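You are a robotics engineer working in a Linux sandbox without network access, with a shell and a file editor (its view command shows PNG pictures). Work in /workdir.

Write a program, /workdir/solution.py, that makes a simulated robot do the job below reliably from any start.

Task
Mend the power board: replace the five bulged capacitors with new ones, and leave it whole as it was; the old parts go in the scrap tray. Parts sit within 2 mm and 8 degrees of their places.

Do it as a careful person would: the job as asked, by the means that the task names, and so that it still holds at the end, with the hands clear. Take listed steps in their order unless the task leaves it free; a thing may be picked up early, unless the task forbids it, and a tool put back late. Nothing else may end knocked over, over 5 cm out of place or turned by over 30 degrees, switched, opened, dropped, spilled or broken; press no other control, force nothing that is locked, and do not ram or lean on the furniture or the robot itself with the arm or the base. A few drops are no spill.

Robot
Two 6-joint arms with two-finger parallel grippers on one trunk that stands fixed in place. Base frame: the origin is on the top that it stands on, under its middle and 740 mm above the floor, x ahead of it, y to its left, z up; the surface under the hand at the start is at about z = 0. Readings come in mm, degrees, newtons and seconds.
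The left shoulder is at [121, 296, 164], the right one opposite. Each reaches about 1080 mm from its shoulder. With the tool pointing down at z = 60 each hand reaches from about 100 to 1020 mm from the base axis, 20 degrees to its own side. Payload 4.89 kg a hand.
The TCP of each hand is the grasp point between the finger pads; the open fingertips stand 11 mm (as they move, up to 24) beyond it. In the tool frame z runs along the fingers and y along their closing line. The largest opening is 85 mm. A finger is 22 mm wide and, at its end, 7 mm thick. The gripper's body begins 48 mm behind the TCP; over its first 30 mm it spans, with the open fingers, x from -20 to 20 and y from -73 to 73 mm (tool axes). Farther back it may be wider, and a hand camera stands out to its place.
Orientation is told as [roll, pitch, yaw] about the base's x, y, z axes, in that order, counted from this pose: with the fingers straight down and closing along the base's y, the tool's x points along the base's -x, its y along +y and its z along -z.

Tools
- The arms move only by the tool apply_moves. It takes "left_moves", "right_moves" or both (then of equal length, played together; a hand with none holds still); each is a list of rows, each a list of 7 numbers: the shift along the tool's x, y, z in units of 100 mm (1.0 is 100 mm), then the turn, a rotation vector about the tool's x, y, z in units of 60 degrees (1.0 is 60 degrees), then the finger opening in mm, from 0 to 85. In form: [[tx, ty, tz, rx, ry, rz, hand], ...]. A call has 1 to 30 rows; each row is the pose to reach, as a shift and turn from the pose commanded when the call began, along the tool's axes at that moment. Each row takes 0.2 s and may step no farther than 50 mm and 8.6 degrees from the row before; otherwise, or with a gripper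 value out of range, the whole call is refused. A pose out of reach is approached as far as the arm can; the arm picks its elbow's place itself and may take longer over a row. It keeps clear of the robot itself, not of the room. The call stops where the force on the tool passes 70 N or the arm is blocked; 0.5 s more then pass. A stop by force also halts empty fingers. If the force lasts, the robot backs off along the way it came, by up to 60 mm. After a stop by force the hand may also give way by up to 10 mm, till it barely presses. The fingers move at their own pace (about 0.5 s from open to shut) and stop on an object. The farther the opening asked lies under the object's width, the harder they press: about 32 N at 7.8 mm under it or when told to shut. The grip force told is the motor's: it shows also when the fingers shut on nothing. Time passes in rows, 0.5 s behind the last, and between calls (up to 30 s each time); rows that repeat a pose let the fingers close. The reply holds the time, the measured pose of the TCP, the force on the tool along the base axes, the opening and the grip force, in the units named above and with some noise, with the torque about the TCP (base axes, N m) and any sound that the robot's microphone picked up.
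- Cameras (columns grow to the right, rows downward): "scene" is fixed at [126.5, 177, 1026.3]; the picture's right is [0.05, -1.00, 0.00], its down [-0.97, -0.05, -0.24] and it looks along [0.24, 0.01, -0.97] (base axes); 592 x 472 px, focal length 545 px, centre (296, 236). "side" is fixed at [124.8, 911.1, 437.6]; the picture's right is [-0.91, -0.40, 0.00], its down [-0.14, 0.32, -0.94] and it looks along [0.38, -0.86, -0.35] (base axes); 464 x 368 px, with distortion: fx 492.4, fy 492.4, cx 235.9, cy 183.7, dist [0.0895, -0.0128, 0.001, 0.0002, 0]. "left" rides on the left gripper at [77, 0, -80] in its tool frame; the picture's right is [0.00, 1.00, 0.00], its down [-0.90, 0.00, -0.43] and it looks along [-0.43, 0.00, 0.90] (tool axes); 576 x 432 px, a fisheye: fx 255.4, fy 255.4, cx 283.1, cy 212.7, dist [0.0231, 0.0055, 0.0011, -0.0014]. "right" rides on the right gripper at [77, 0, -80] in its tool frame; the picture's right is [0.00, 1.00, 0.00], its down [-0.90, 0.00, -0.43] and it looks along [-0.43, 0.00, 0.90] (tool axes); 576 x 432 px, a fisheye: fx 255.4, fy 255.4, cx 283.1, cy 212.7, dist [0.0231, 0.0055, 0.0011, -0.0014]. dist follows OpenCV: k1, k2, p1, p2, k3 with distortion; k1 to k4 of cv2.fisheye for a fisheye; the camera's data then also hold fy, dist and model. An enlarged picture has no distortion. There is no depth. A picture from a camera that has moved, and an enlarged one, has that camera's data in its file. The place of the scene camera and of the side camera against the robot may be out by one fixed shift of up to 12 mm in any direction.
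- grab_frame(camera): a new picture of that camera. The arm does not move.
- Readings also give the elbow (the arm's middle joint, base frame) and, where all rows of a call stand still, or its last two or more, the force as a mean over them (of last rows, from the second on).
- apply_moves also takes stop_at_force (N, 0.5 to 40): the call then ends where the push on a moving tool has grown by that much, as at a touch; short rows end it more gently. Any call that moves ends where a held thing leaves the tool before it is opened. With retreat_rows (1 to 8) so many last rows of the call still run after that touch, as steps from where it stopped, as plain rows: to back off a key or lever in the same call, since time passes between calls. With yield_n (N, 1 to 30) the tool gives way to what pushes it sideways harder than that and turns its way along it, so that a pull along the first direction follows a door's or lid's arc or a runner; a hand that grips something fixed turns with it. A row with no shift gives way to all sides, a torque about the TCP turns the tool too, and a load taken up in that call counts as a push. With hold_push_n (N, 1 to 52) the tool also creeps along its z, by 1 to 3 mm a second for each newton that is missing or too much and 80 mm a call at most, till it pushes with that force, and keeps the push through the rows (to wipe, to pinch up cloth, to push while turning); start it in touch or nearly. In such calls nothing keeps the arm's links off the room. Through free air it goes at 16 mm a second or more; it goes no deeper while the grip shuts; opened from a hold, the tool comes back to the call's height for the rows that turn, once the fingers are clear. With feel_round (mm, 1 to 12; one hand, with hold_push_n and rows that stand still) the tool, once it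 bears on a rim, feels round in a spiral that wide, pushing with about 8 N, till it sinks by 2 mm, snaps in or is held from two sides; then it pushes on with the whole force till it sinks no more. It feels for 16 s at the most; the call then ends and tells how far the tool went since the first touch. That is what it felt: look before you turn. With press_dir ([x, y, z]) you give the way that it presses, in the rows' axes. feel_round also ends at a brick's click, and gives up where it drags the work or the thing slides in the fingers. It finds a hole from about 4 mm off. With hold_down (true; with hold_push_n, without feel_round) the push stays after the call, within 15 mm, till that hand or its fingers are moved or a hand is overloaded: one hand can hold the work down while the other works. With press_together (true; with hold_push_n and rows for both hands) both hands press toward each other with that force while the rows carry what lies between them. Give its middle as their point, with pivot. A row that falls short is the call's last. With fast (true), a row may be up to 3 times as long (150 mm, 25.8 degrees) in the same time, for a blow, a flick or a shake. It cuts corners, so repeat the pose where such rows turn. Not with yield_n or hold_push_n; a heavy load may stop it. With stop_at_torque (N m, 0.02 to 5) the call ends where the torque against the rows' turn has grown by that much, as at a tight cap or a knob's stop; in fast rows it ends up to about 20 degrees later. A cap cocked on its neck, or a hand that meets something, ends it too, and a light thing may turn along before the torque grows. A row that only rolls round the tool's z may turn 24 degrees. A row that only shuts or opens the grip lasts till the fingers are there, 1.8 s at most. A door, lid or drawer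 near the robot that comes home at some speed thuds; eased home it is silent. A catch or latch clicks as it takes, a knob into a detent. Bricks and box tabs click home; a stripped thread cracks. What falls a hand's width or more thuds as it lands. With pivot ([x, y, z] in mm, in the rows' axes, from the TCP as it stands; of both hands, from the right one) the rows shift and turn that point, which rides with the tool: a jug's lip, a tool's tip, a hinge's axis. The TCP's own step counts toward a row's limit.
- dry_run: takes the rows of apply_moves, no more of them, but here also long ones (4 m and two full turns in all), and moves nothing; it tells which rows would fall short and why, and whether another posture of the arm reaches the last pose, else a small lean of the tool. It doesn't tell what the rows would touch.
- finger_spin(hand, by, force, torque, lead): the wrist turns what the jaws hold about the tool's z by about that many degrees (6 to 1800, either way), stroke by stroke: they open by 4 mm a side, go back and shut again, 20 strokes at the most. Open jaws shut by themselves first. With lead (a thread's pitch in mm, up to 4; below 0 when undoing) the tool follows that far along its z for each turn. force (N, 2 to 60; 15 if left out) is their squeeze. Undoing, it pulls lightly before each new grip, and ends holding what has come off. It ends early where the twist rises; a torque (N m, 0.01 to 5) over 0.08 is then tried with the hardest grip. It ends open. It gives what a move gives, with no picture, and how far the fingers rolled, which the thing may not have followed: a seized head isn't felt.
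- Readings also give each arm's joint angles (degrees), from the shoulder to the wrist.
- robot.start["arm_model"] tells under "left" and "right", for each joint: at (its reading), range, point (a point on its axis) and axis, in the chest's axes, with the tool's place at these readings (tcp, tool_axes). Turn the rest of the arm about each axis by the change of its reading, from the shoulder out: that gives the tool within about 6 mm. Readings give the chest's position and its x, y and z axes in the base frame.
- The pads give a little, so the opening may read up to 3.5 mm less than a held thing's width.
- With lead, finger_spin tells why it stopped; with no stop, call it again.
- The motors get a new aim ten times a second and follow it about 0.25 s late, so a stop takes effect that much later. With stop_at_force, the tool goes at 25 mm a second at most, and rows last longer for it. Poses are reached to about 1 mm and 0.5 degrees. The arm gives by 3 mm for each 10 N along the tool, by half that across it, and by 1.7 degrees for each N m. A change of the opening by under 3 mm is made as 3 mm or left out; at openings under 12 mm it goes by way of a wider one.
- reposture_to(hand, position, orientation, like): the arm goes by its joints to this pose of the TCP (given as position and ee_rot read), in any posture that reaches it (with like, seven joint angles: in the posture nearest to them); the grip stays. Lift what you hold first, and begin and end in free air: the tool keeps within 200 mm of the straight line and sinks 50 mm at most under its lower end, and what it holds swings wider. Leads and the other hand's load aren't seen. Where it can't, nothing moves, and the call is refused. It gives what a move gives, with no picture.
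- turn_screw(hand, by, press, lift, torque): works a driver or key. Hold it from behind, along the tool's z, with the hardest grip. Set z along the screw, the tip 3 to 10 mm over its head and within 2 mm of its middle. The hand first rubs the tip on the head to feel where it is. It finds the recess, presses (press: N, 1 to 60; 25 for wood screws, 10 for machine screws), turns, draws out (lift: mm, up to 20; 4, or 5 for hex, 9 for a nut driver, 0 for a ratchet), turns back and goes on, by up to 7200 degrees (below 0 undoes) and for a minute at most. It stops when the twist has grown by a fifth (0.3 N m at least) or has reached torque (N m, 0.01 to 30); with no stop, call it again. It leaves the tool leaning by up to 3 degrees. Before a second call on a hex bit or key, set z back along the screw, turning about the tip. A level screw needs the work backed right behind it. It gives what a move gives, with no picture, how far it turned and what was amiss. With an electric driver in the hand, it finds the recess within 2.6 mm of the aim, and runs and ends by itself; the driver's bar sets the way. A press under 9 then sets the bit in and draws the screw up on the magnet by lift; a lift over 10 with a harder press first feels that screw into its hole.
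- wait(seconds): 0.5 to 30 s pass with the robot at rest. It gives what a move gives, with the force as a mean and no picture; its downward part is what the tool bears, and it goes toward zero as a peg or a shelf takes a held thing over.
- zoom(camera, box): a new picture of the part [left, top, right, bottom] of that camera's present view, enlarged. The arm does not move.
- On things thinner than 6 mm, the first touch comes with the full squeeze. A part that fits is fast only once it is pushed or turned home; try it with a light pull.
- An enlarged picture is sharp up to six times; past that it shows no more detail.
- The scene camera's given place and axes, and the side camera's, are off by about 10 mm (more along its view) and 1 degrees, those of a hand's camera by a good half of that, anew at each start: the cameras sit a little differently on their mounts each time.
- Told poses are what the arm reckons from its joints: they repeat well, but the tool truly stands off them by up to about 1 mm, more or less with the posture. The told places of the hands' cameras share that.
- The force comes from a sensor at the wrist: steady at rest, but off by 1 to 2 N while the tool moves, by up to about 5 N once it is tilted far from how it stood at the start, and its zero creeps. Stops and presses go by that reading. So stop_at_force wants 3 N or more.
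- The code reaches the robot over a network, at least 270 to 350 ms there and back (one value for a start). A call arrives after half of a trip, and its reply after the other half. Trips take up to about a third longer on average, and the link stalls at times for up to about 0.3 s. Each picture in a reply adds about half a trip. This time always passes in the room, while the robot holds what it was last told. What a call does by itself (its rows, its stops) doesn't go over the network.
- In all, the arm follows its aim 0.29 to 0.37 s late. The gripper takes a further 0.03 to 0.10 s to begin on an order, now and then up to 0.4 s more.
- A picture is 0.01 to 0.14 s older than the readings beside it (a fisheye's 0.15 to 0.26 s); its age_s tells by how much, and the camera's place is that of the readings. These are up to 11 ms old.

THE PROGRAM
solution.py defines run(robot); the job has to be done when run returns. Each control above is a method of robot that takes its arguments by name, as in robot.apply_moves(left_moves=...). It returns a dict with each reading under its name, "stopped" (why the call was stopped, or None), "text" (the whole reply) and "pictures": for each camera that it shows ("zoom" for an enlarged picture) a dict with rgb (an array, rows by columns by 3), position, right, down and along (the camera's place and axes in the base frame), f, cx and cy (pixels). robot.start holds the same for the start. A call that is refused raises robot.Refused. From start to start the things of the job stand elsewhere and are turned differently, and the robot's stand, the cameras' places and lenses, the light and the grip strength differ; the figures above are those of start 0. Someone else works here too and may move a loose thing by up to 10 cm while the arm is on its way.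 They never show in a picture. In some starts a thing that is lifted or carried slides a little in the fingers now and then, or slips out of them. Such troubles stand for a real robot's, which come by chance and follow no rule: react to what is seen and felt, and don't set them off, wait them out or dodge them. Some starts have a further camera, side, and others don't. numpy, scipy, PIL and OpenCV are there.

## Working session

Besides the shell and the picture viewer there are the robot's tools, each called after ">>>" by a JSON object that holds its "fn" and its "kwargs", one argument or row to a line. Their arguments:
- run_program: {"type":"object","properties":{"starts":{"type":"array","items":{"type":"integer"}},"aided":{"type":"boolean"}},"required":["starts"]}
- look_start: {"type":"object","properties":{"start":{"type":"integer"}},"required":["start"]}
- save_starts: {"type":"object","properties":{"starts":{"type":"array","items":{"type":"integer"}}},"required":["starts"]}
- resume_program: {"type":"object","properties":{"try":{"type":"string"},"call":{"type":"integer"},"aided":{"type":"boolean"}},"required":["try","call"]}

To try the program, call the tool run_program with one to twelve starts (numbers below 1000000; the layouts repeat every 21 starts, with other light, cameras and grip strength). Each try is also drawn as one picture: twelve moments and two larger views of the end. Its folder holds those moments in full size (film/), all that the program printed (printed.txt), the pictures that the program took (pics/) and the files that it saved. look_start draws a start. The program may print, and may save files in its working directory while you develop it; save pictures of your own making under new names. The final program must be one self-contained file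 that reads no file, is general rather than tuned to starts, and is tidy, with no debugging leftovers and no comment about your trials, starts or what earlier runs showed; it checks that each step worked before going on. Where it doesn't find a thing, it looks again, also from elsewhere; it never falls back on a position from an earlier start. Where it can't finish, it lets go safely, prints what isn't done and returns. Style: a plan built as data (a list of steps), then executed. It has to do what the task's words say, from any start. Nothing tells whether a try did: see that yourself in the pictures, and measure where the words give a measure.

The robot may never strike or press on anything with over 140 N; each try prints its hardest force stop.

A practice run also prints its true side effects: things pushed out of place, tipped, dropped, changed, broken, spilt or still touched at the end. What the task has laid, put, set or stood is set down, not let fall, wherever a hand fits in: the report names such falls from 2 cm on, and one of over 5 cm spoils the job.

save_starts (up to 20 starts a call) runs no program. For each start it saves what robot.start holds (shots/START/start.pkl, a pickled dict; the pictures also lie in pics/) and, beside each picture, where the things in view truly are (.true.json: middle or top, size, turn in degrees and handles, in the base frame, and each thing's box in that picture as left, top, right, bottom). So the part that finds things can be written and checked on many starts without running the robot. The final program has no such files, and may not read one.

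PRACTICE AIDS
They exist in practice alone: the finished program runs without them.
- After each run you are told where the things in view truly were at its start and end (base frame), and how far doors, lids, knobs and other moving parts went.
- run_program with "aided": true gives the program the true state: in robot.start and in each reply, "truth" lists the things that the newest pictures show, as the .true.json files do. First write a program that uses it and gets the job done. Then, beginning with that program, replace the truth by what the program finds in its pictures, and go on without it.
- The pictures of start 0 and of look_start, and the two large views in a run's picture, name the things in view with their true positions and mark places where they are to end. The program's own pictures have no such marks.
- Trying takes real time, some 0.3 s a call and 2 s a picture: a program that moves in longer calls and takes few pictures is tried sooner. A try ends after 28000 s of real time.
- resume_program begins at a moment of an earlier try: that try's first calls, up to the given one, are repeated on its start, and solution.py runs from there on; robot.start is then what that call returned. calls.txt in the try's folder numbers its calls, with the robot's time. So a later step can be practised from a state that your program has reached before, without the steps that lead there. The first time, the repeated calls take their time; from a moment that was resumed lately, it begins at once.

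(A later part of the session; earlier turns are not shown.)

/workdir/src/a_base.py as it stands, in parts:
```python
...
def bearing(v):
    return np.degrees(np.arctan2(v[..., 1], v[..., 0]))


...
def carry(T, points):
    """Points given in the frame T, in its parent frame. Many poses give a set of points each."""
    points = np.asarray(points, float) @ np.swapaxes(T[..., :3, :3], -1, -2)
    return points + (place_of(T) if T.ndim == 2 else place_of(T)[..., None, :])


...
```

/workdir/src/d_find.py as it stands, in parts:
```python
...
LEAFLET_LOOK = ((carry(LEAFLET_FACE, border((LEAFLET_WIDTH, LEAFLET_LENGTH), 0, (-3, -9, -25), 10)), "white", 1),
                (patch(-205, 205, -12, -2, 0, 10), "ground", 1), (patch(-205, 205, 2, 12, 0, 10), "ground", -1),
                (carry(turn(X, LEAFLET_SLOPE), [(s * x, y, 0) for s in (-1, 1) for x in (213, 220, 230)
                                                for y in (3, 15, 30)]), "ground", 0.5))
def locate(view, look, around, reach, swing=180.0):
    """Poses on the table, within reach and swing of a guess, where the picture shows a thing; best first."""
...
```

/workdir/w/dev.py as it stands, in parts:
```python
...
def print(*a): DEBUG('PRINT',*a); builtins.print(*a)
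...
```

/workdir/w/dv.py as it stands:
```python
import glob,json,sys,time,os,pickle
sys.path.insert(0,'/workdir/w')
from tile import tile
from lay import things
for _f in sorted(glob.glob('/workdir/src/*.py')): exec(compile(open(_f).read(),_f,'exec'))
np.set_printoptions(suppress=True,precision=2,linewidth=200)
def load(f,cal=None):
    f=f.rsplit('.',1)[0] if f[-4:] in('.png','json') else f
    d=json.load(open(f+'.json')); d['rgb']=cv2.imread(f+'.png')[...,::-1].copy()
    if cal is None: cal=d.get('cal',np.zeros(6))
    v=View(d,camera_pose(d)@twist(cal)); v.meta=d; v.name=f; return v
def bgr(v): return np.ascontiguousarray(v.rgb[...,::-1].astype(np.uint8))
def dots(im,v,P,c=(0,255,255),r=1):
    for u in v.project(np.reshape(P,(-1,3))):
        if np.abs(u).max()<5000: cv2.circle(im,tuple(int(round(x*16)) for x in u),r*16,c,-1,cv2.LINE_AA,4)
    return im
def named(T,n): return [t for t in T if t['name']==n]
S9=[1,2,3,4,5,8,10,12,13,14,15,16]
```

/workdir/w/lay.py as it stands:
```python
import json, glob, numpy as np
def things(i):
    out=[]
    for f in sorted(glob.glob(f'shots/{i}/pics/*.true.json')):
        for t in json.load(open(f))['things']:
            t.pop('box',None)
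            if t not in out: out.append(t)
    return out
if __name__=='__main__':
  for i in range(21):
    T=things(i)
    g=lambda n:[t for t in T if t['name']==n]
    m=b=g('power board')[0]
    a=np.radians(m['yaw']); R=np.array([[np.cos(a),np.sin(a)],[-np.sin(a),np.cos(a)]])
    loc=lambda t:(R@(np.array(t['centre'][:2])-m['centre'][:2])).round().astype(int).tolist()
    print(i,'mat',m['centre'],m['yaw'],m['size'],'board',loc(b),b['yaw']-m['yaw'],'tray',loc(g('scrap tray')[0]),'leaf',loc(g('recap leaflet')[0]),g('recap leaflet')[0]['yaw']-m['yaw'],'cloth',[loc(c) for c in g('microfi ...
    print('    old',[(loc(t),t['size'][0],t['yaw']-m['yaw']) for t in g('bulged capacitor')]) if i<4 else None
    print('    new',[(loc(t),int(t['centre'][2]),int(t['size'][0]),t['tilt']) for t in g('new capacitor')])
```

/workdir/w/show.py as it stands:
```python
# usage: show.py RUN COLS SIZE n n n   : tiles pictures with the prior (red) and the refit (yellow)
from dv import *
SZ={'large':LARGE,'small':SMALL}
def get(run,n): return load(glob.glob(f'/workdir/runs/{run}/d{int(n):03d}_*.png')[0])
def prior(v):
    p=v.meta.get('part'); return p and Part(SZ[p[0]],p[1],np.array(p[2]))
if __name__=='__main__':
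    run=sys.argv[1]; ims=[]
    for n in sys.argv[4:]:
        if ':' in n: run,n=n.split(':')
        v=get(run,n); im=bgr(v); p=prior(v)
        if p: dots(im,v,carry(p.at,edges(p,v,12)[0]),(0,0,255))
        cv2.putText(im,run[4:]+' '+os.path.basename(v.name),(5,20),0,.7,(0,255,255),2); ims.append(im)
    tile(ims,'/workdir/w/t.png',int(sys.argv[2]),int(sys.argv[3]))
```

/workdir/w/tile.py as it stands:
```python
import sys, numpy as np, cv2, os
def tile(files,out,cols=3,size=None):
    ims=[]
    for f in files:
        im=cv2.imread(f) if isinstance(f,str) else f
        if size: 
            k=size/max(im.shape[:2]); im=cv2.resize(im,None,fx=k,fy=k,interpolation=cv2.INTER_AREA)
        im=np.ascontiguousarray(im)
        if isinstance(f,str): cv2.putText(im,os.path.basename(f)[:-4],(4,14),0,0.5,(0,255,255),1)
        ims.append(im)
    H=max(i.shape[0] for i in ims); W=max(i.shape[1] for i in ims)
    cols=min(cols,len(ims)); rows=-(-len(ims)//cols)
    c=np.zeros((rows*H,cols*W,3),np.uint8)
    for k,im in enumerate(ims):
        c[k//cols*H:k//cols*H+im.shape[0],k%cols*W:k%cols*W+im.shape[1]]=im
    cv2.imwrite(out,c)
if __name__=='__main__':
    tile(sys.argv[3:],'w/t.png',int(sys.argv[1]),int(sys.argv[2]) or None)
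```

View /workdir/w/t.png

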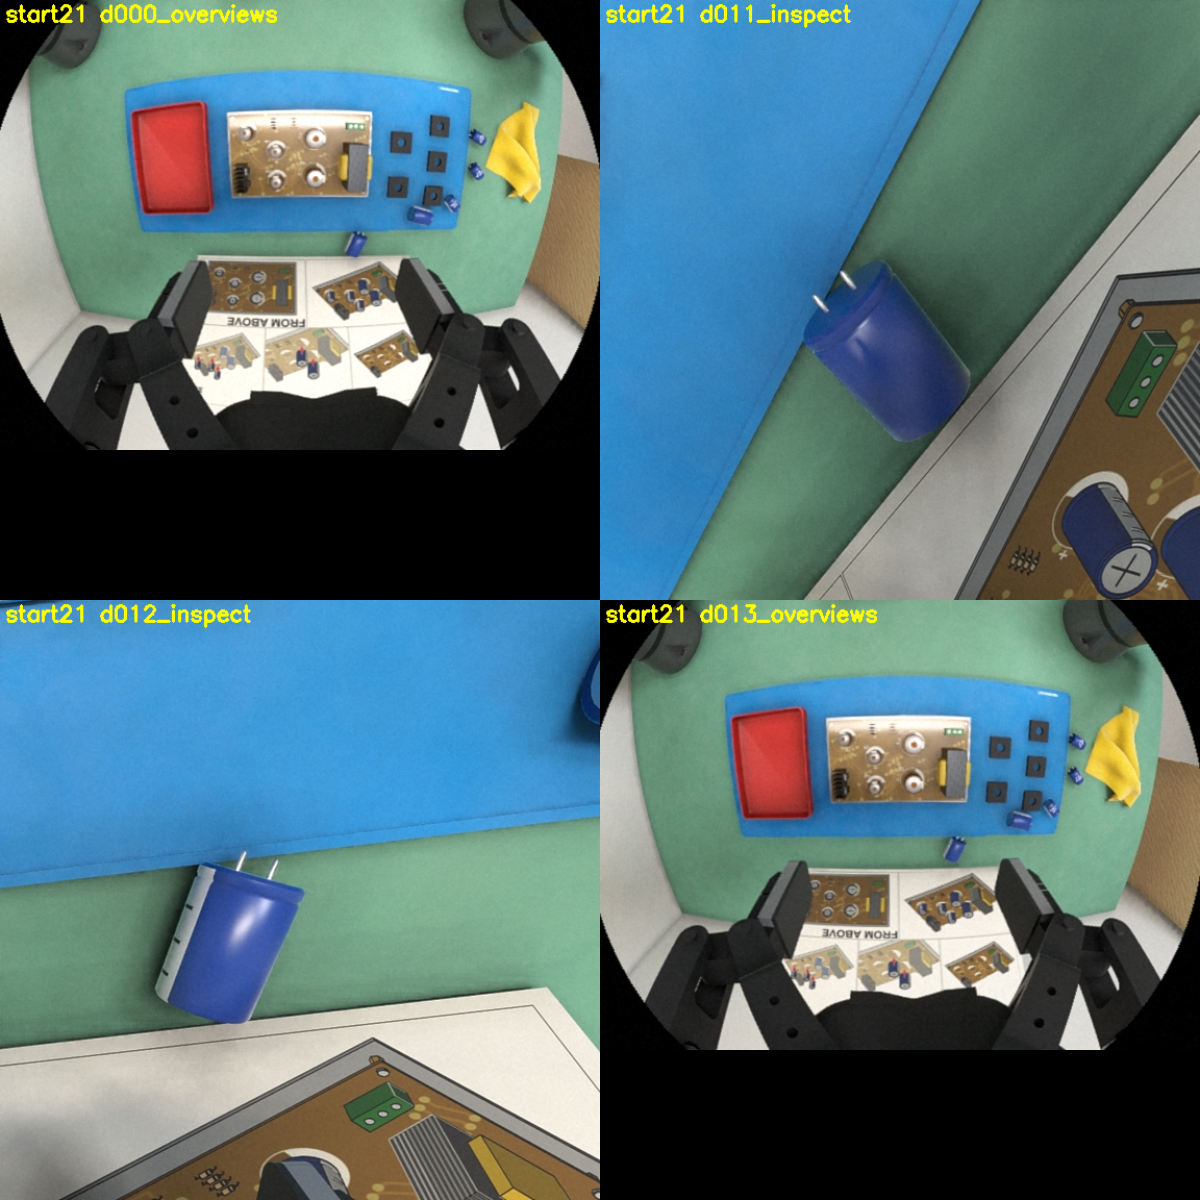

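```bash
cd /workdir/w; python3 -c "
from dv import *
for s in (21,22,23,25,26,27,28,31,32,33,34,38):
    v=load(f'../runs/020_start{s}/d000_overviews')
    b=np.array(json.load(open(f'../runs/020_start{s}/bench.json'))['board'])
    P,S=locate(v,LEAFLET_LOOK,b,400)
    t=named(v.meta['truth'],'recap leaflet')
    print(s,S[0].round(2),carry(P[0],(0,96.5,0)),bearing(P[0][:3,0]).round(1),t and (t[0]['centre'],t[0]['yaw']), b[:2,3])
for i in range(21):
    T=things(i)
    print(i,[(t['centre'],t['yaw']) for t in T if t['name'] in('recap leaflet','power board')])
"
```

```text
21 0.57 [631.25 104.63   0.21] -90.5 ([637.0, 44.0, 133.0], -91.0) [350.48  35.66]
22 0.58 [629.22 -69.39   0.74] -91.4 ([634.0, 2.0, 133.0], -92.0) [350.21 -13.2 ]
23 0.78 [ 612.42 -155.2    -0.26] -88.9 ([611.0, -159.0, 133.0], -89.0) [351.14 -62.57]
25 0.84 [568.09  52.28  -0.07] -90.4 ([563.0, 54.0, 133.0], -91.0) [299.3  86. ]
26 0.73 [634.09  39.73  -0.28] -92.4 ([627.0, 45.0, 133.0], -92.0) [350.07  85.15]
27 0.79 [630.44 -69.65   0.04] -91.5 ([633.0, -73.0, 133.0], -92.0) [349.68 -14.8 ]
28 0.7 [622.17 -12.14  -0.61] -91.5 ([619.0, -60.0, 133.0], -91.0) [348.67  36.99]
31 0.55 [642.67  83.7    0.01] -89.6 ([639.0, 10.0, 133.0], -90.0) [349.73 -14.18]
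32 0.69 [621.77  10.99  -0.05] -93.7 ([622.0, 18.0, 133.0], -94.0) [349.1   36.17]
33 0.75 [627.61 -66.35   0.37] -89.7 ([625.0, -64.0, 133.0], -90.0) [351.39 -62.91]
34 0.86 [557.87 111.79   0.36] -90.0 ([562.0, 107.0, 133.0], -91.0) [301.32  36.78]
38 0.83 [622.96   3.68  -0.1 ] -90.2 ([623.0, 1.0, 133.0], -91.0) [350.52 -63.32]
0 []
1 []
2 []
3 []
4 []
5 []
6 []
7 []
8 []
9 []
10 []
11 []
12 []
13 []
14 []
15 []
16 []
17 []
18 []
19 []
20 []
```

```bash
cd /workdir; grep -n "" runs/020_start22/log.txt | sed -n '/fit a new C3/,$p' | sed -e 's/opening//; s/ \+/ /g' | cut -c1-190 | head -120
```

```text
134:[ 556 c331 p85] STEP fit a new C3
135:[ 556 c332 p85] take <new small [346.8 247.6 27.4] tilt 0.1 hd 37 sc 0.91> cost 4.12 34.00 slant 0.14 lean 0.00 roll 0.00 refused 0
136:[ 566 c334 p86] confirm <new small [347.2 247.6 26.9] tilt 0.4 hd 119 sc 0.94> [ 0.38 -0.08 -0.5 ] 0.40
137:[ 570 c336 p86] grip 21.70 22.00 30.10 [-0.6, -0.2, 1.1]
138:[ 572 c338 p86] stopped: the held thing left the tool; the commanded pose is now the measured o
139:[ 572 c338 p86] heard: thud
140:[ 574 c338 p86] PRINT fit a new C3: the part slipped out of the fingers
141:[ 574 c338 p86] STEP fit a new C3
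142:[ 578 c341 p87] spots [[ 421. 149. 15.] [ 361. 228. 15.] [ 377. -201. 15.] [ 251. -264. 15.]]
143:[ 590 c350 p90] found <new small [426.2 153.6 22.9] tilt 90.1 hd -91 sc 0.94> [(0.94, 's')]
144:[ 603 c359 p93] found <new small [357.5 226.7 27.6] tilt 1.3 hd 94 sc 0.93> [(0.93, 's')]
145:[ 603 c360 p93] take <new small [357.5 226.7 27.6] tilt 1.3 hd 94 sc 0.93> cost 2.11 34.00 slant 1.26 lean 0.00 roll -0.00 refused 0
146:[ 611 c362 p94] confirm <new small [357.6 226.8 27.2] tilt 1.4 hd 94 sc 0.96> [ 0.14 0.03 -0.49] 0.11
147:[ 615 c364 p94] grip 21.70 22.00 29.60 [-1.3, 0.2, 1.2]
148:[ 617 c366 p94] stopped: the held thing left the tool; the commanded pose is now the measured o
149:[ 617 c366 p94] heard: thud
150:[ 621 c366 p94] PRINT fit a new C3: the part slipped out of the fingers
151:[ 624 c369 p95] walls 736.00 -628.00
152:[ 642 c381 p99] adjust [ 371.65 -225.06 0.51 0.03 0.03 -96.13] [ 0.24 0.5 1.04 -0.31 0.17 0.53] [7, 8, 10, 10]
153:[ 642 c381 p99] walls 736.00 -628.00
154:[ 649 c385 p101] holders [[-176.29 -23.98 0.99] [-250.32 70.51 0.99] [-250.65 8.15 0.58] [-251.11 -58.28 0.96] [-174.13 33.96 0.6 ]]
155:[ 656 c388 p102] spots [[453. -45. 15.] [402. 39. 15.]]
156:[ 667 c397 p105] found <new small [455.6 -42. 22.7] tilt 90.0 hd -96 sc 0.95> [(0.95, 's')]
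157:[ 679 c406 p108] found <new small [399.2 42. 27.9] tilt 1.3 hd -93 sc 0.93> [(0.93, 's')]
158:[ 686 c409 p109] spots [[187. 62. 15.]]
159:[ 698 c418 p112] found <new small [184.7 55.1 11.1] tilt 91.3 hd 144 sc 0.89> [(0.89, 's')]
160:[ 698 c418 p112] STEP fit a new C3
161:[ 698 c419 p112] take <new small [399.2 42. 27.9] tilt 1.3 hd -93 sc 0.93> cost 1.98 34.00 slant 1.32 lean 0.00 roll 0.00 refused 0
162:[ 706 c421 p113] confirm <new small [399.9 41.9 27.3] tilt 1.1 hd -105 sc 0.98> [ 0.69 -0.12 -0.6 ] 0.33
163:[ 710 c423 p113] grip 21.70 22.00 30.10 [1.3, -0.2, 0.5]
164:[ 712 c425 p113] stopped: the held thing left the tool; the commanded pose is now the measured o
165:[ 715 c425 p113] PRINT fit a new C3: the part slipped out of the fingers
166:[ 715 c425 p113] STEP fit a new C3
167:[ 719 c428 p114] spots [[ 544. -152. 15.] [ 410. -43. 15.] [ 339. -290. 15.]]
168:[ 731 c437 p117] found <new small [ 547.5 -151.6 11. ] tilt 90.0 hd -90 sc 0.78> [(0.78, 's')]
169:[ 731 c438 p117] take <new small [184.7 55.1 11.3] tilt 91.3 hd 144 sc 0.89> cost 37.23 34.00 slant 36.33 lean 55.00 roll 0.00 refused 0
170:[ 739 c440 p118] confirm <new small [185.1 54.7 10.7] tilt 90.3 hd 144 sc 0.94> [ 0.43 -0.42 -0.66] 1.01
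171:[ 743 c442 p118] grip 21.70 22.00 29.80 [-1.4, -1.2, 1.0]
172:[ 745 c444 p118] set_down <new small [368.3 -40.1 26.5] tilt 0.0 hd -97 sc 0.94> cost 21.85 body 10.31 fingers 4.79 slant 53.91
173:[ 750 c446 p119] held <new small [ 1.1 0.8 22.2] tilt 126.2 hd 0 sc 0.89> [ 0.17 0.76 -0.11] 0.11 [0.89 0.89]
174:[ 752 c448 p119] stopped: the force on the tool changed by as much as was asked; the commanded p
175:[ 753 c448 p119] down [-0.89 -0.02 13.52] [0.6, -1.1, 2.7]
176:[ 754 c450 p119] stopped: the force on the tool changed by as much as was asked; the commanded p
177:[ 756 c450 p119] down [-0.49 0.78 13.22] [-2.7, -0.8, 2.4]
178:[ 757 c452 p119] stopped: the force on the tool changed by as much as was asked; the commanded p
179:[ 758 c452 p119] down [-0.39 -0.42 13.22] [-1.8, -1.6, 2.7]
180:[ 760 c454 p119] stopped: the force on the tool changed by as much as was asked; the commanded p
181:[ 761 c454 p119] down [-0.19 -1.12 13.22] [-2.8, -0.5, 2.9]
182:[ 762 c456 p119] stopped: the force on the tool changed by as much as was asked; the commanded p
183:[ 764 c456 p119] down [-0.19 1.18 13.22] [-1.7, -3.1, 3.6]
184:[ 765 c458 p119] stopped: the force on the tool changed by as much as was asked; the commanded p
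185:[ 766 c458 p119] down [ 0.21 0.28 12.92] [-1.7, -0.2, 2.9]
186:[ 767 c460 p119] stopped: the force on the tool changed by as much as was asked; the commanded p
187:[ 769 c460 p119] down [-1.89 -3.72 10.62] [0.3, 0.0, 2.7]
188:[ 770 c462 p119] stopped: the force on the tool changed by as much as was asked; the commanded p
189:[ 771 c462 p119] down [-3.99 0.88 9.92] [0.4, -0.8, 1.9]
190:[ 772 c464 p119] stopped: the force on the tool changed by as much as was asked; the commanded p
191:[ 774 c464 p119] down [-3.09 2.98 11.12] [-2.0, -0.5, 2.2]
192:[ 775 c466 p119] stopped: the force on the tool changed by as much as was asked; the commanded p
193:[ 776 c466 p119] down [-2.29 2.28 11.12] [-2.2, -0.2, 1.9]
194:[ 778 c468 p119] stopped: the force on the tool changed by as much as was asked; the commanded p
195:[ 779 c468 p119] down [-5.19 -2.22 8.12] [0.7, -0.4, 1.7]
196:[ 779 c468 p119] PRINT fit a new C3: the part met something on its way down
197:[ 784 c472 p120] walls 736.00 -628.00
198:[ 803 c484 p124] adjust [ 372.73 -309.55 0.04 0.06 0.01 -97.67] [ 0.09 -0.05 1.21 -0.38 0.1 0.86] [7, 8, 9, 10]
199:[ 803 c484 p124] walls 736.00 -632.00
200:[ 810 c488 p126] holders [[-178.12 54.38 1. ] [-178.44 -25.12 0.99] [-252.53 69.05 0.99] [-252.34 -59.89 0.95] [-251.63 5.79 0.67]]
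201:[ 810 c489 p126] set_down <new small [ 450.2 -131.7 26. ] tilt 0.1 hd -132 sc 0.89> cost 19.67 body 14.92 fingers 4.62 slant 53.81
202:[ 814 c491 p127] held <new small [ 1.3 0.3 22.5] tilt 126.1 hd 0 sc 0.94> [ 0.23 -0.44 0.3 ] 0.15 [0.94 0.94]
203:[ 817 c493 p127] stopped: the force on the tool changed by as much as was asked; the commanded p
204:[ 819 c493 p127] down [ 0.69 -0.51 0.72] [-0.6, -1.4, 2.2]
205:[ 823 c496 p128] confirm <new small [ 451. -130.7 26.9] tilt 0.5 hd -119 sc 0.98> [0.12 1.52 0.16] 0.59
206:[ 829 c499 p129] spots [[ 543. -154. 15.] [ 449. -135. 15.] [ 409. -42. 15.]]
207:[ 841 c508 p132] found <new small [ 547.7 -151.6 10.8] tilt 89.6 hd -90 sc 0.81> [(0.81, 's')]
208:[ 854 c517 p135] found <new small [ 449.9 -131.1 26.5] tilt 0.2 hd 84 sc 0.97> [(0.97, 's')]
209:[ 866 c526 p138] found <new small [405. -38.4 26.6] tilt 1.0 hd 85 sc 0.94> [(0.94, 's')]
210:[ 866 c526 p138] STEP fit a new C3
211:[ 866 c527 p138] take <new small [ 449.9 -131.1 26.5] tilt 0.2 hd 84 sc 0.97> cost 0.51 34.00 slant 0.19 lean 0.00 roll -0.00 refused 0
212:[ 873 c529 p139] confirm <new small [ 449.4 -130.8 26.4] tilt 0.1 hd -112 sc 0.98> [-0.54 0.27 -0.12] 0.24
213:[ 878 c531 p139] grip 21.70 22.00 30.30 [-0.2, 0.4, 0.4]
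214:[ 883 c534 p140] socket C3 [ 0.41 -0.28 0. ] 0.86
215:[ 883 c535 p141] held <new small [-1.1 0.3 20.6] tilt 179.8 hd -125 sc 0.92> [-0.76 0.33 0.43] 0.09 [0.92 0.94]
216:[ 887 c537 p142] held <new small [-1.2 0.3 20.8] tilt 179.9 hd -145 sc 0.95> [-0.17 -0.03 0.18] 0.09 [0.95 0.95]
217:[ 889 c538 p142] hover [-0.35 -0.24 8.28 -0.12 0.37 -0.13]
218:[ 889 c539 p142] stopped: it sank and bears again, or is held from two sides; the commanded pose
219:[ 889 c539 p142] heard: snap
220:[ 896 c539 p142] press [-0.4 -0.27 -0.82 0.08 0.27 -0.03] heard: snap ['h: [-0.3, 0.1, -4.8]']
221:[ 901 c544 p143] seat C3 <new small [ 408.1 -352.8 32.7] tilt 1.4 hd 176 sc 0.92> [-0.85 0.1 -0.34 -0.04 1.39 -0.16] True
222:[ 901 c544 p143] STEP fit a new C4
223:[ 901 c545 p143] take <new small [405. -38.4 26.6] tilt 1.0 hd 85 sc 0.94> cost 1.08 34.00 slant 0.97 lean 0.00 roll -0.00 refused 0
224:[ 908 c547 p144] confirm <new small [405.8 -38.8 26.2] tilt 1.0 hd 89 sc 0.99> [ 0.81 -0.43 -0.46] 0.07
225:[ 912 c549 p144] grip 21.70 22.00 30.00 [-1.1, -0.3, 1.1]
226:[ 914 c551 p144] stopped: the held thing left the tool; the commanded pose is now the measured o
227:[ 914 c551 p144] heard: thud
228:[ 916 c551 p144] PRINT fit a new C4: the part slipped out of the fingers
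229:[ 916 c551 p144] STEP fit a new C4
230:[ 920 c554 p145] spots [[410. -47. 15.]]
231:[ 930 c563 p148] found <new small [405.4 -43.2 27. ] tilt 1.7 hd 89 sc 0.92> [(0.92, 's')]
232:[ 930 c564 p148] take <new small [405.4 -43.2 27. ] tilt 1.7 hd 89 sc 0.92> cost 2.03 34.00 slant 1.69 lean 0.00 roll -0.00 refused 0
233:[ 938 c566 p149] confirm <new small [405.9 -43.6 26.4] tilt 1.8 hd 85 sc 0.98> [ 0.56 -0.36 -0.6 ] 0.19
234:[ 942 c568 p149] grip 21.70 22.00 29.80 [0.3, -0.6, 0.7]
235:[ 944 c570 p149] stopped: the held thing left the tool; the commanded pose is now the measured o
236:[ 944 c570 p149] heard: thud
237:[ 946 c570 p149] PRINT fit a new C4: the part slipped out of the fingers
238:[ 950 c573 p150] walls 740.00 -632.00
239:[ 969 c585 p154] adjust [ 375.43 -319.21 0.39 0.06 0.03 -98.94] [ 0.19 0.7 1.25 -0.26 0.23 0.33] [7, 7, 10, 10]
240:[ 969 c585 p154] walls 732.00 -628.00
241:[ 976 c589 p156] holders [[-176.23 54.48 1. ] [-176.24 -25.08 0.99] [-250.6 69.25 0.99] [-250.71 -59.67 0.96] [-250.6 6.24 0.71]]
242:[ 983 c592 p157] spots [[ 546. -156. 15.] [ 408. -44. 15.]]
243:[ 995 c601 p160] found <new small [ 548. -156.3 11. ] tilt 89.3 hd -90 sc 0.89> [(0.89, 's')]
244:[ 1008 c610 p163] found <new small [404.3 -42.1 27.2] tilt 3.1 hd 81 sc 0.92> [(0.92, 's')]
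245:[ 1008 c610 p163] STEP fit a new C4
246:[ 1008 c611 p163] take <new small [404.3 -42.1 27.2] tilt 3.1 hd 81 sc 0.92> cost 4.36 34.00 slant 3.09 lean 0.00 roll 0.00 refused 0
247:[ 1018 c613 p164] confirm <new small [404.5 -41.9 26.8] tilt 3.5 hd 86 sc 0.99> [ 0.13 0.15 -0.48] 0.47
248:[ 1022 c615 p164] grip 21.70 22.00 29.50 [2.5, -0.3, 1.5]
249:[ 1024 c617 p164] stopped: the held thing left the tool; the commanded pose is now the measured o
250:[ 1024 c617 p164] heard: thud
251:[ 1026 c617 p164] PRINT fit a new C4: the part slipped out of the fingers
252:[ 1026 c617 p164] STEP fit a new C4
253:[ 1030 c620 p165] spots [[409. -45. 15.]]
```

```bash
cd /workdir; grep -n "" runs/020_start22/log.txt | sed -n '1,134p' | grep -v -e STEP -e ' held' -e ' grip' | sed -e 's/opening//; s/ \+/ /g' | cut -c1-200 | awk 'NR<32 || NR>72'; sed -n 332,342p runs/020_start22/calls.txt; ls runs/020_start22/film
```

```text
3:[ 15 c7 p0] walls 732.00 -640.00
4:[ 33 c19 p4] adjust [350.04 -13.28 0.01 0.03 0.07 -89.82] [-0.24 0.22 1.34 -0.35 0.39 0.14] [7, 6, 9, 9]
5:[ 33 c19 p4] walls 732.00 -624.00
8:[ 38 c23 p6] holders [[-250.23 70.06 1. ] [-250.06 -59.13 0.98] [-248.61 5.55 0.64] [-175.43 54.98 0.89] [-175.9 -24.36 1. ]]
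10:[ 44 c26 p7] spots [[ 486. 294. 15.] [ 261. 207. 15.] [ 415. 187. 15.] [ 523. 162. 15.] [ 601. 116. 15.] [ 349. 246. 15.] [ 452. -256. 15.] [ 360. -164. 15.]]
11:[ 56 c35 p10] found <new large [484.9 290.9 18.3] tilt 90.1 hd 2 sc 0.89> [(0.89, 'l')]
12:[ 66 c44 p13] found <new small [260.7 205.2 14.5] tilt 90.3 hd -59 sc 0.91> [(0.91, 's')]
13:[ 79 c53 p16] found <new small [419.2 188.4 20.3] tilt 67.2 hd -91 sc 0.84> [(0.84, 's')]
14:[ 86 c61 p18] stopped: the force on the tool passed its limit at 81 N (the readings are from 
18:[ 100 c68 p19] walls 732.00 -628.00
19:[ 118 c80 p23] adjust [350.21 -13.2 0.81 0.02 0.03 -90.33] [ 0.03 0.62 0.84 -0.31 0.2 0.62] [7, 6, 9, 10]
20:[ 118 c80 p23] walls 736.00 -628.00
21:[ 123 c84 p25] holders [[-250.87 67.71 0.99] [-176.58 52.9 0.89] [-176.6 -26.37 1. ] [-250.51 -61.39 0.99] [-248.97 3.4 0.66]]
22:[ 129 c87 p26] spots [[ 488. 293. 15.] [ 262. 207. 15.] [ 417. 189. 15.] [ 524. 160. 15.] [ 351. 249. 15.] [ 385. -186. 15.]]
23:[ 141 c96 p29] found <new large [485.1 290.9 19.1] tilt 90.2 hd 1 sc 0.89> [(0.89, 'l')]
24:[ 152 c105 p32] found <new small [260.8 205.2 14.9] tilt 90.4 hd -60 sc 0.92> [(0.92, 's')]
25:[ 164 c114 p35] found <new small [419.1 188.3 20.3] tilt 67.3 hd -91 sc 0.83> [(0.83, 's')]
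26:[ 178 c123 p38] found <new large [516. 154.1 15.2] tilt 90.5 hd -35 sc 0.93> [(0.93, 'l')]
27:[ 191 c132 p41] found <new small [346.8 247.6 27.4] tilt 0.1 hd 37 sc 0.91> [(0.91, 's')]
30:[ 191 c133 p41] take <old small [311.7 -97. 33.8] tilt 0.0 hd -79 sc 0.00> cost 3.26 34.00 slant 35.04 lean 35.00 roll 0.00 refused 0
31:[ 200 c135 p42] confirm <old small [312.1 -97.2 33.4] tilt 0.1 hd 118 sc 0.79> [ 0.4 -0.22 -0.35] 0.17
33:[ 204 c138 p42] heard: pop
34:[ 210 c142 p43] tray [221.55 1.54 0. 0. -0. 0.24] 0
35:[ 210 c143 p43] set_down <old small [ 326.5 -210.7 23.4] tilt 73.7 hd 120 sc 0.79> cost 10.53 body 10.43 fingers 5.53 slant 38.50
37:[ 220 c147 p44] down [-0.11 0.21 -0.87] [-1.2, -0.8, 3.5]
39:[ 223 c150 p44] take <old small [342. -51.2 33.8] tilt 0.0 hd -79 sc 0.00> cost 3.78 34.00 slant 35.04 lean 35.00 roll 0.00 refused 0
40:[ 229 c152 p45] confirm <old small [342.1 -51.6 33.5] tilt 0.5 hd 49 sc 0.74> [ 0.14 -0.43 -0.26] 0.52
42:[ 234 c155 p45] heard: pop
43:[ 241 c159 p46] tray [222.29 0.36 0. -0. -0. 179.84] 608
44:[ 241 c160 p46] set_down <old small [ 385.5 -211.8 23.4] tilt 73.9 hd 90 sc 0.74> cost 10.26 body 14.74 fingers 5.59 slant 38.50
46:[ 250 c164 p47] down [-0.34 -0.48 -0.55] [0.3, -1.3, 3.2]
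108:[ 468 c286 p74] take <new large [516. 154.1 15.2] tilt 90.5 hd -35 sc 0.93> cost 56.26 42.00 slant 0.52 lean 90.00 roll -0.00 refused 0
109:[ 473 c288 p75] confirm <new large [515.9 153.9 15.6] tilt 89.9 hd -35 sc 0.96> [-0.07 -0.14 0.34] 0.60
111:[ 478 c292 p75] set_down <new large [181.3 197.4 15.8] tilt 89.4 hd 0 sc 0.96> cost 5.32 body 22.95 fingers 7.95 slant 0.00
113:[ 486 c296 p76] stopped: the force on the tool changed by as much as was asked; the commanded p
114:[ 488 c296 p76] down [-0.47 0.49 0.05] [-0.4, 0.0, 0.9]
115:[ 492 c299 p77] confirm <new large [181. 199. 15.2] tilt 89.4 hd -0 sc 0.87> [ 0.1 1.16 -0.71] 0.19
116:[ 492 c300 p77] take <new large [181. 199. 15.2] tilt 89.4 hd -0 sc 0.87> cost 37.22 42.00 slant 34.41 lean 55.00 roll 0.00 refused 0
117:[ 500 c302 p78] confirm <new large [180.3 199.4 15.3] tilt 90.2 hd -0 sc 0.93> [-0.7 0.46 0.1 ] 0.85
119:[ 506 c306 p78] set_down <new large [324.7 162.8 31.8] tilt 0.0 hd -79 sc 0.93> cost 18.79 body 19.75 fingers 6.60 slant 55.62
121:[ 516 c310 p79] down [ 0.22 0.57 -0.12] [-3.8, -1.2, 3.7]
122:[ 519 c313 p80] confirm <new large [324.4 164.9 31.6] tilt 0.1 hd -58 sc 0.98> [-0.48 1.5 -0.01] 0.08
123:[ 519 c314 p80] take <new large [324.4 164.9 31.6] tilt 0.1 hd -58 sc 0.98> cost 3.36 42.00 slant 0.13 lean 0.00 roll 0.00 refused 0
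124:[ 527 c316 p81] confirm <new large [324.6 164.1 31.5] tilt 0.1 hd 24 sc 0.97> [ 0.2 -0.75 -0.12] 0.17
126:[ 538 c321 p82] socket C2 [-0.84 0.1 0. ] 0.90
129:[ 544 c325 p84] hover [ 0.47 0.29 7.75 0.05 -0.25 -0.1 ]
131:[ 544 c326 p84] heard: snap
132:[ 551 c326 p84] press [ 0.17 -1.33 -0.74 -0.46 -0.26 -0.2 ] heard: snap ['h: [0.6, -0.2, -5.4]']
133:[ 556 c331 p85] seat C2 <new large [321.5 9. 38.5] tilt 1.8 hd 109 sc 0.89> [ 0.11 0.83 -0.33 -0.59 1.73 0.2 ] True
332 558.9 s dry_run
333 565.5 s apply_moves
334 565.9 s zoom
335 568.4 s apply_moves
336 570.0 s apply_moves
337 571.7 s apply_moves
338 574.1 s apply_moves
339 574.6 s dry_run
340 577.8 s apply_moves
341 578.1 s grab_frame
342 578.9 s dry_run
00_0s.png
01_44s.png
02_81s.png
03_137s.png
04_200s.png
05_275s.png
06_384s.png
07_543s.png
08_715s.png
09_883s.png
10_1037s.png
11_1199s.png
```

```bash
cd /workdir/w; python3 show.py 020_start22 3 500 0 6 86 87 94 95; python3 -c "
from dv import *
from show import get
for n in (0,85,86,87,88,89,90,91,92,93,94,95,96,113,114):
    v=get('020_start22',n); T=v.meta['truth']
    print(n,[(t['name'][:9],t['centre'],t['yaw'],t['tilt']) for t in T if t['name'] in('recap kit mat',) or (t['name']=='new capacitor' and t['size'][0]<25)])
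"
```

```text
0 [('new capac', [419.0, 190.0, 18.0], 180.0, 67), ('new capac', [259.0, 207.0, 15.0], 92.0, 90), ('new capac', [347.0, 247.0, 24.0], 0.0, 0), ('recap kit', [350.0, -14.0, 6.0], -90.0, 0)]
85 [('new capac', [419.0, 191.0, 18.0], 180.0, 68), ('new capac', [259.0, 207.0, 15.0], 101.0, 90), ('new capac', [347.0, 247.0, 24.0], 0.0, 0), ('recap kit', [350.0, -14.0, 6.0], -90.0, 0)]
86 [('new capac', [419.0, 191.0, 18.0], 180.0, 68), ('new capac', [259.0, 207.0, 15.0], 101.0, 90), ('new capac', [347.0, 247.0, 24.0], 0.0, 0), ('recap kit', [350.0, -14.0, 6.0], -90.0, 0)]
87 [('new capac', [426.0, 156.0, 22.0], 179.0, 89), ('new capac', [187.0, 53.0, 11.0], 54.0, 90), ('new capac', [357.0, 226.0, 24.0], -1.0, 1), ('recap kit', [356.0, -35.0, 6.0], -91.0, 0)]
88 [('new capac', [426.0, 156.0, 22.0], 179.0, 89), ('new capac', [187.0, 53.0, 11.0], 54.0, 90), ('new capac', [357.0, 226.0, 24.0], -1.0, 1), ('recap kit', [356.0, -35.0, 6.0], -91.0, 0)]
89 [('new capac', [426.0, 156.0, 22.0], 179.0, 89), ('new capac', [187.0, 53.0, 11.0], 54.0, 90), ('new capac', [357.0, 226.0, 24.0], -1.0, 1), ('recap kit', [356.0, -35.0, 6.0], -91.0, 0)]
90 [('new capac', [426.0, 156.0, 22.0], 179.0, 89), ('new capac', [187.0, 53.0, 11.0], 54.0, 90), ('new capac', [357.0, 226.0, 24.0], -1.0, 1), ('recap kit', [356.0, -35.0, 6.0], -91.0, 0)]
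91 [('new capac', [426.0, 156.0, 22.0], 179.0, 89), ('new capac', [187.0, 53.0, 11.0], 54.0, 90), ('new capac', [357.0, 226.0, 24.0], -1.0, 1), ('recap kit', [356.0, -35.0, 6.0], -91.0, 0)]
92 [('new capac', [426.0, 156.0, 22.0], 179.0, 89), ('new capac', [187.0, 53.0, 11.0], 54.0, 90), ('new capac', [357.0, 226.0, 24.0], -1.0, 1), ('recap kit', [356.0, -35.0, 6.0], -91.0, 0)]
93 [('new capac', [426.0, 156.0, 22.0], 179.0, 89), ('new capac', [187.0, 53.0, 11.0], 54.0, 90), ('new capac', [357.0, 226.0, 24.0], -1.0, 1), ('recap kit', [356.0, -35.0, 6.0], -91.0, 0)]
94 [('new capac', [426.0, 156.0, 22.0], 179.0, 89), ('new capac', [187.0, 53.0, 11.0], 54.0, 90), ('new capac', [357.0, 226.0, 24.0], -1.0, 1), ('recap kit', [356.0, -35.0, 6.0], -91.0, 0)]
95 [('new capac', [456.0, -40.0, 22.0], 174.0, 89), ('new capac', [187.0, 53.0, 11.0], 54.0, 90), ('new capac', [399.0, 41.0, 24.0], -6.0, 1), ('recap kit', [374.0, -218.0, 6.0], -96.0, 0)]
96 [('new capac', [456.0, -40.0, 22.0], 174.0, 89), ('new capac', [187.0, 53.0, 11.0], 54.0, 90), ('new capac', [399.0, 41.0, 24.0], -6.0, 1), ('recap kit', [374.0, -218.0, 6.0], -96.0, 0)]
113 [('new capac', [456.0, -40.0, 22.0], 174.0, 89), ('new capac', [187.0, 53.0, 11.0], 54.0, 90), ('new capac', [399.0, 41.0, 24.0], -6.0, 1), ('recap kit', [374.0, -218.0, 6.0], -96.0, 0)]
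114 [('new capac', [547.0, -149.0, 11.0], -180.0, 90), ('new capac', [187.0, 53.0, 11.0], 54.0, 90), ('new capac', [404.0, -40.0, 25.0], -7.0, 3)]
```

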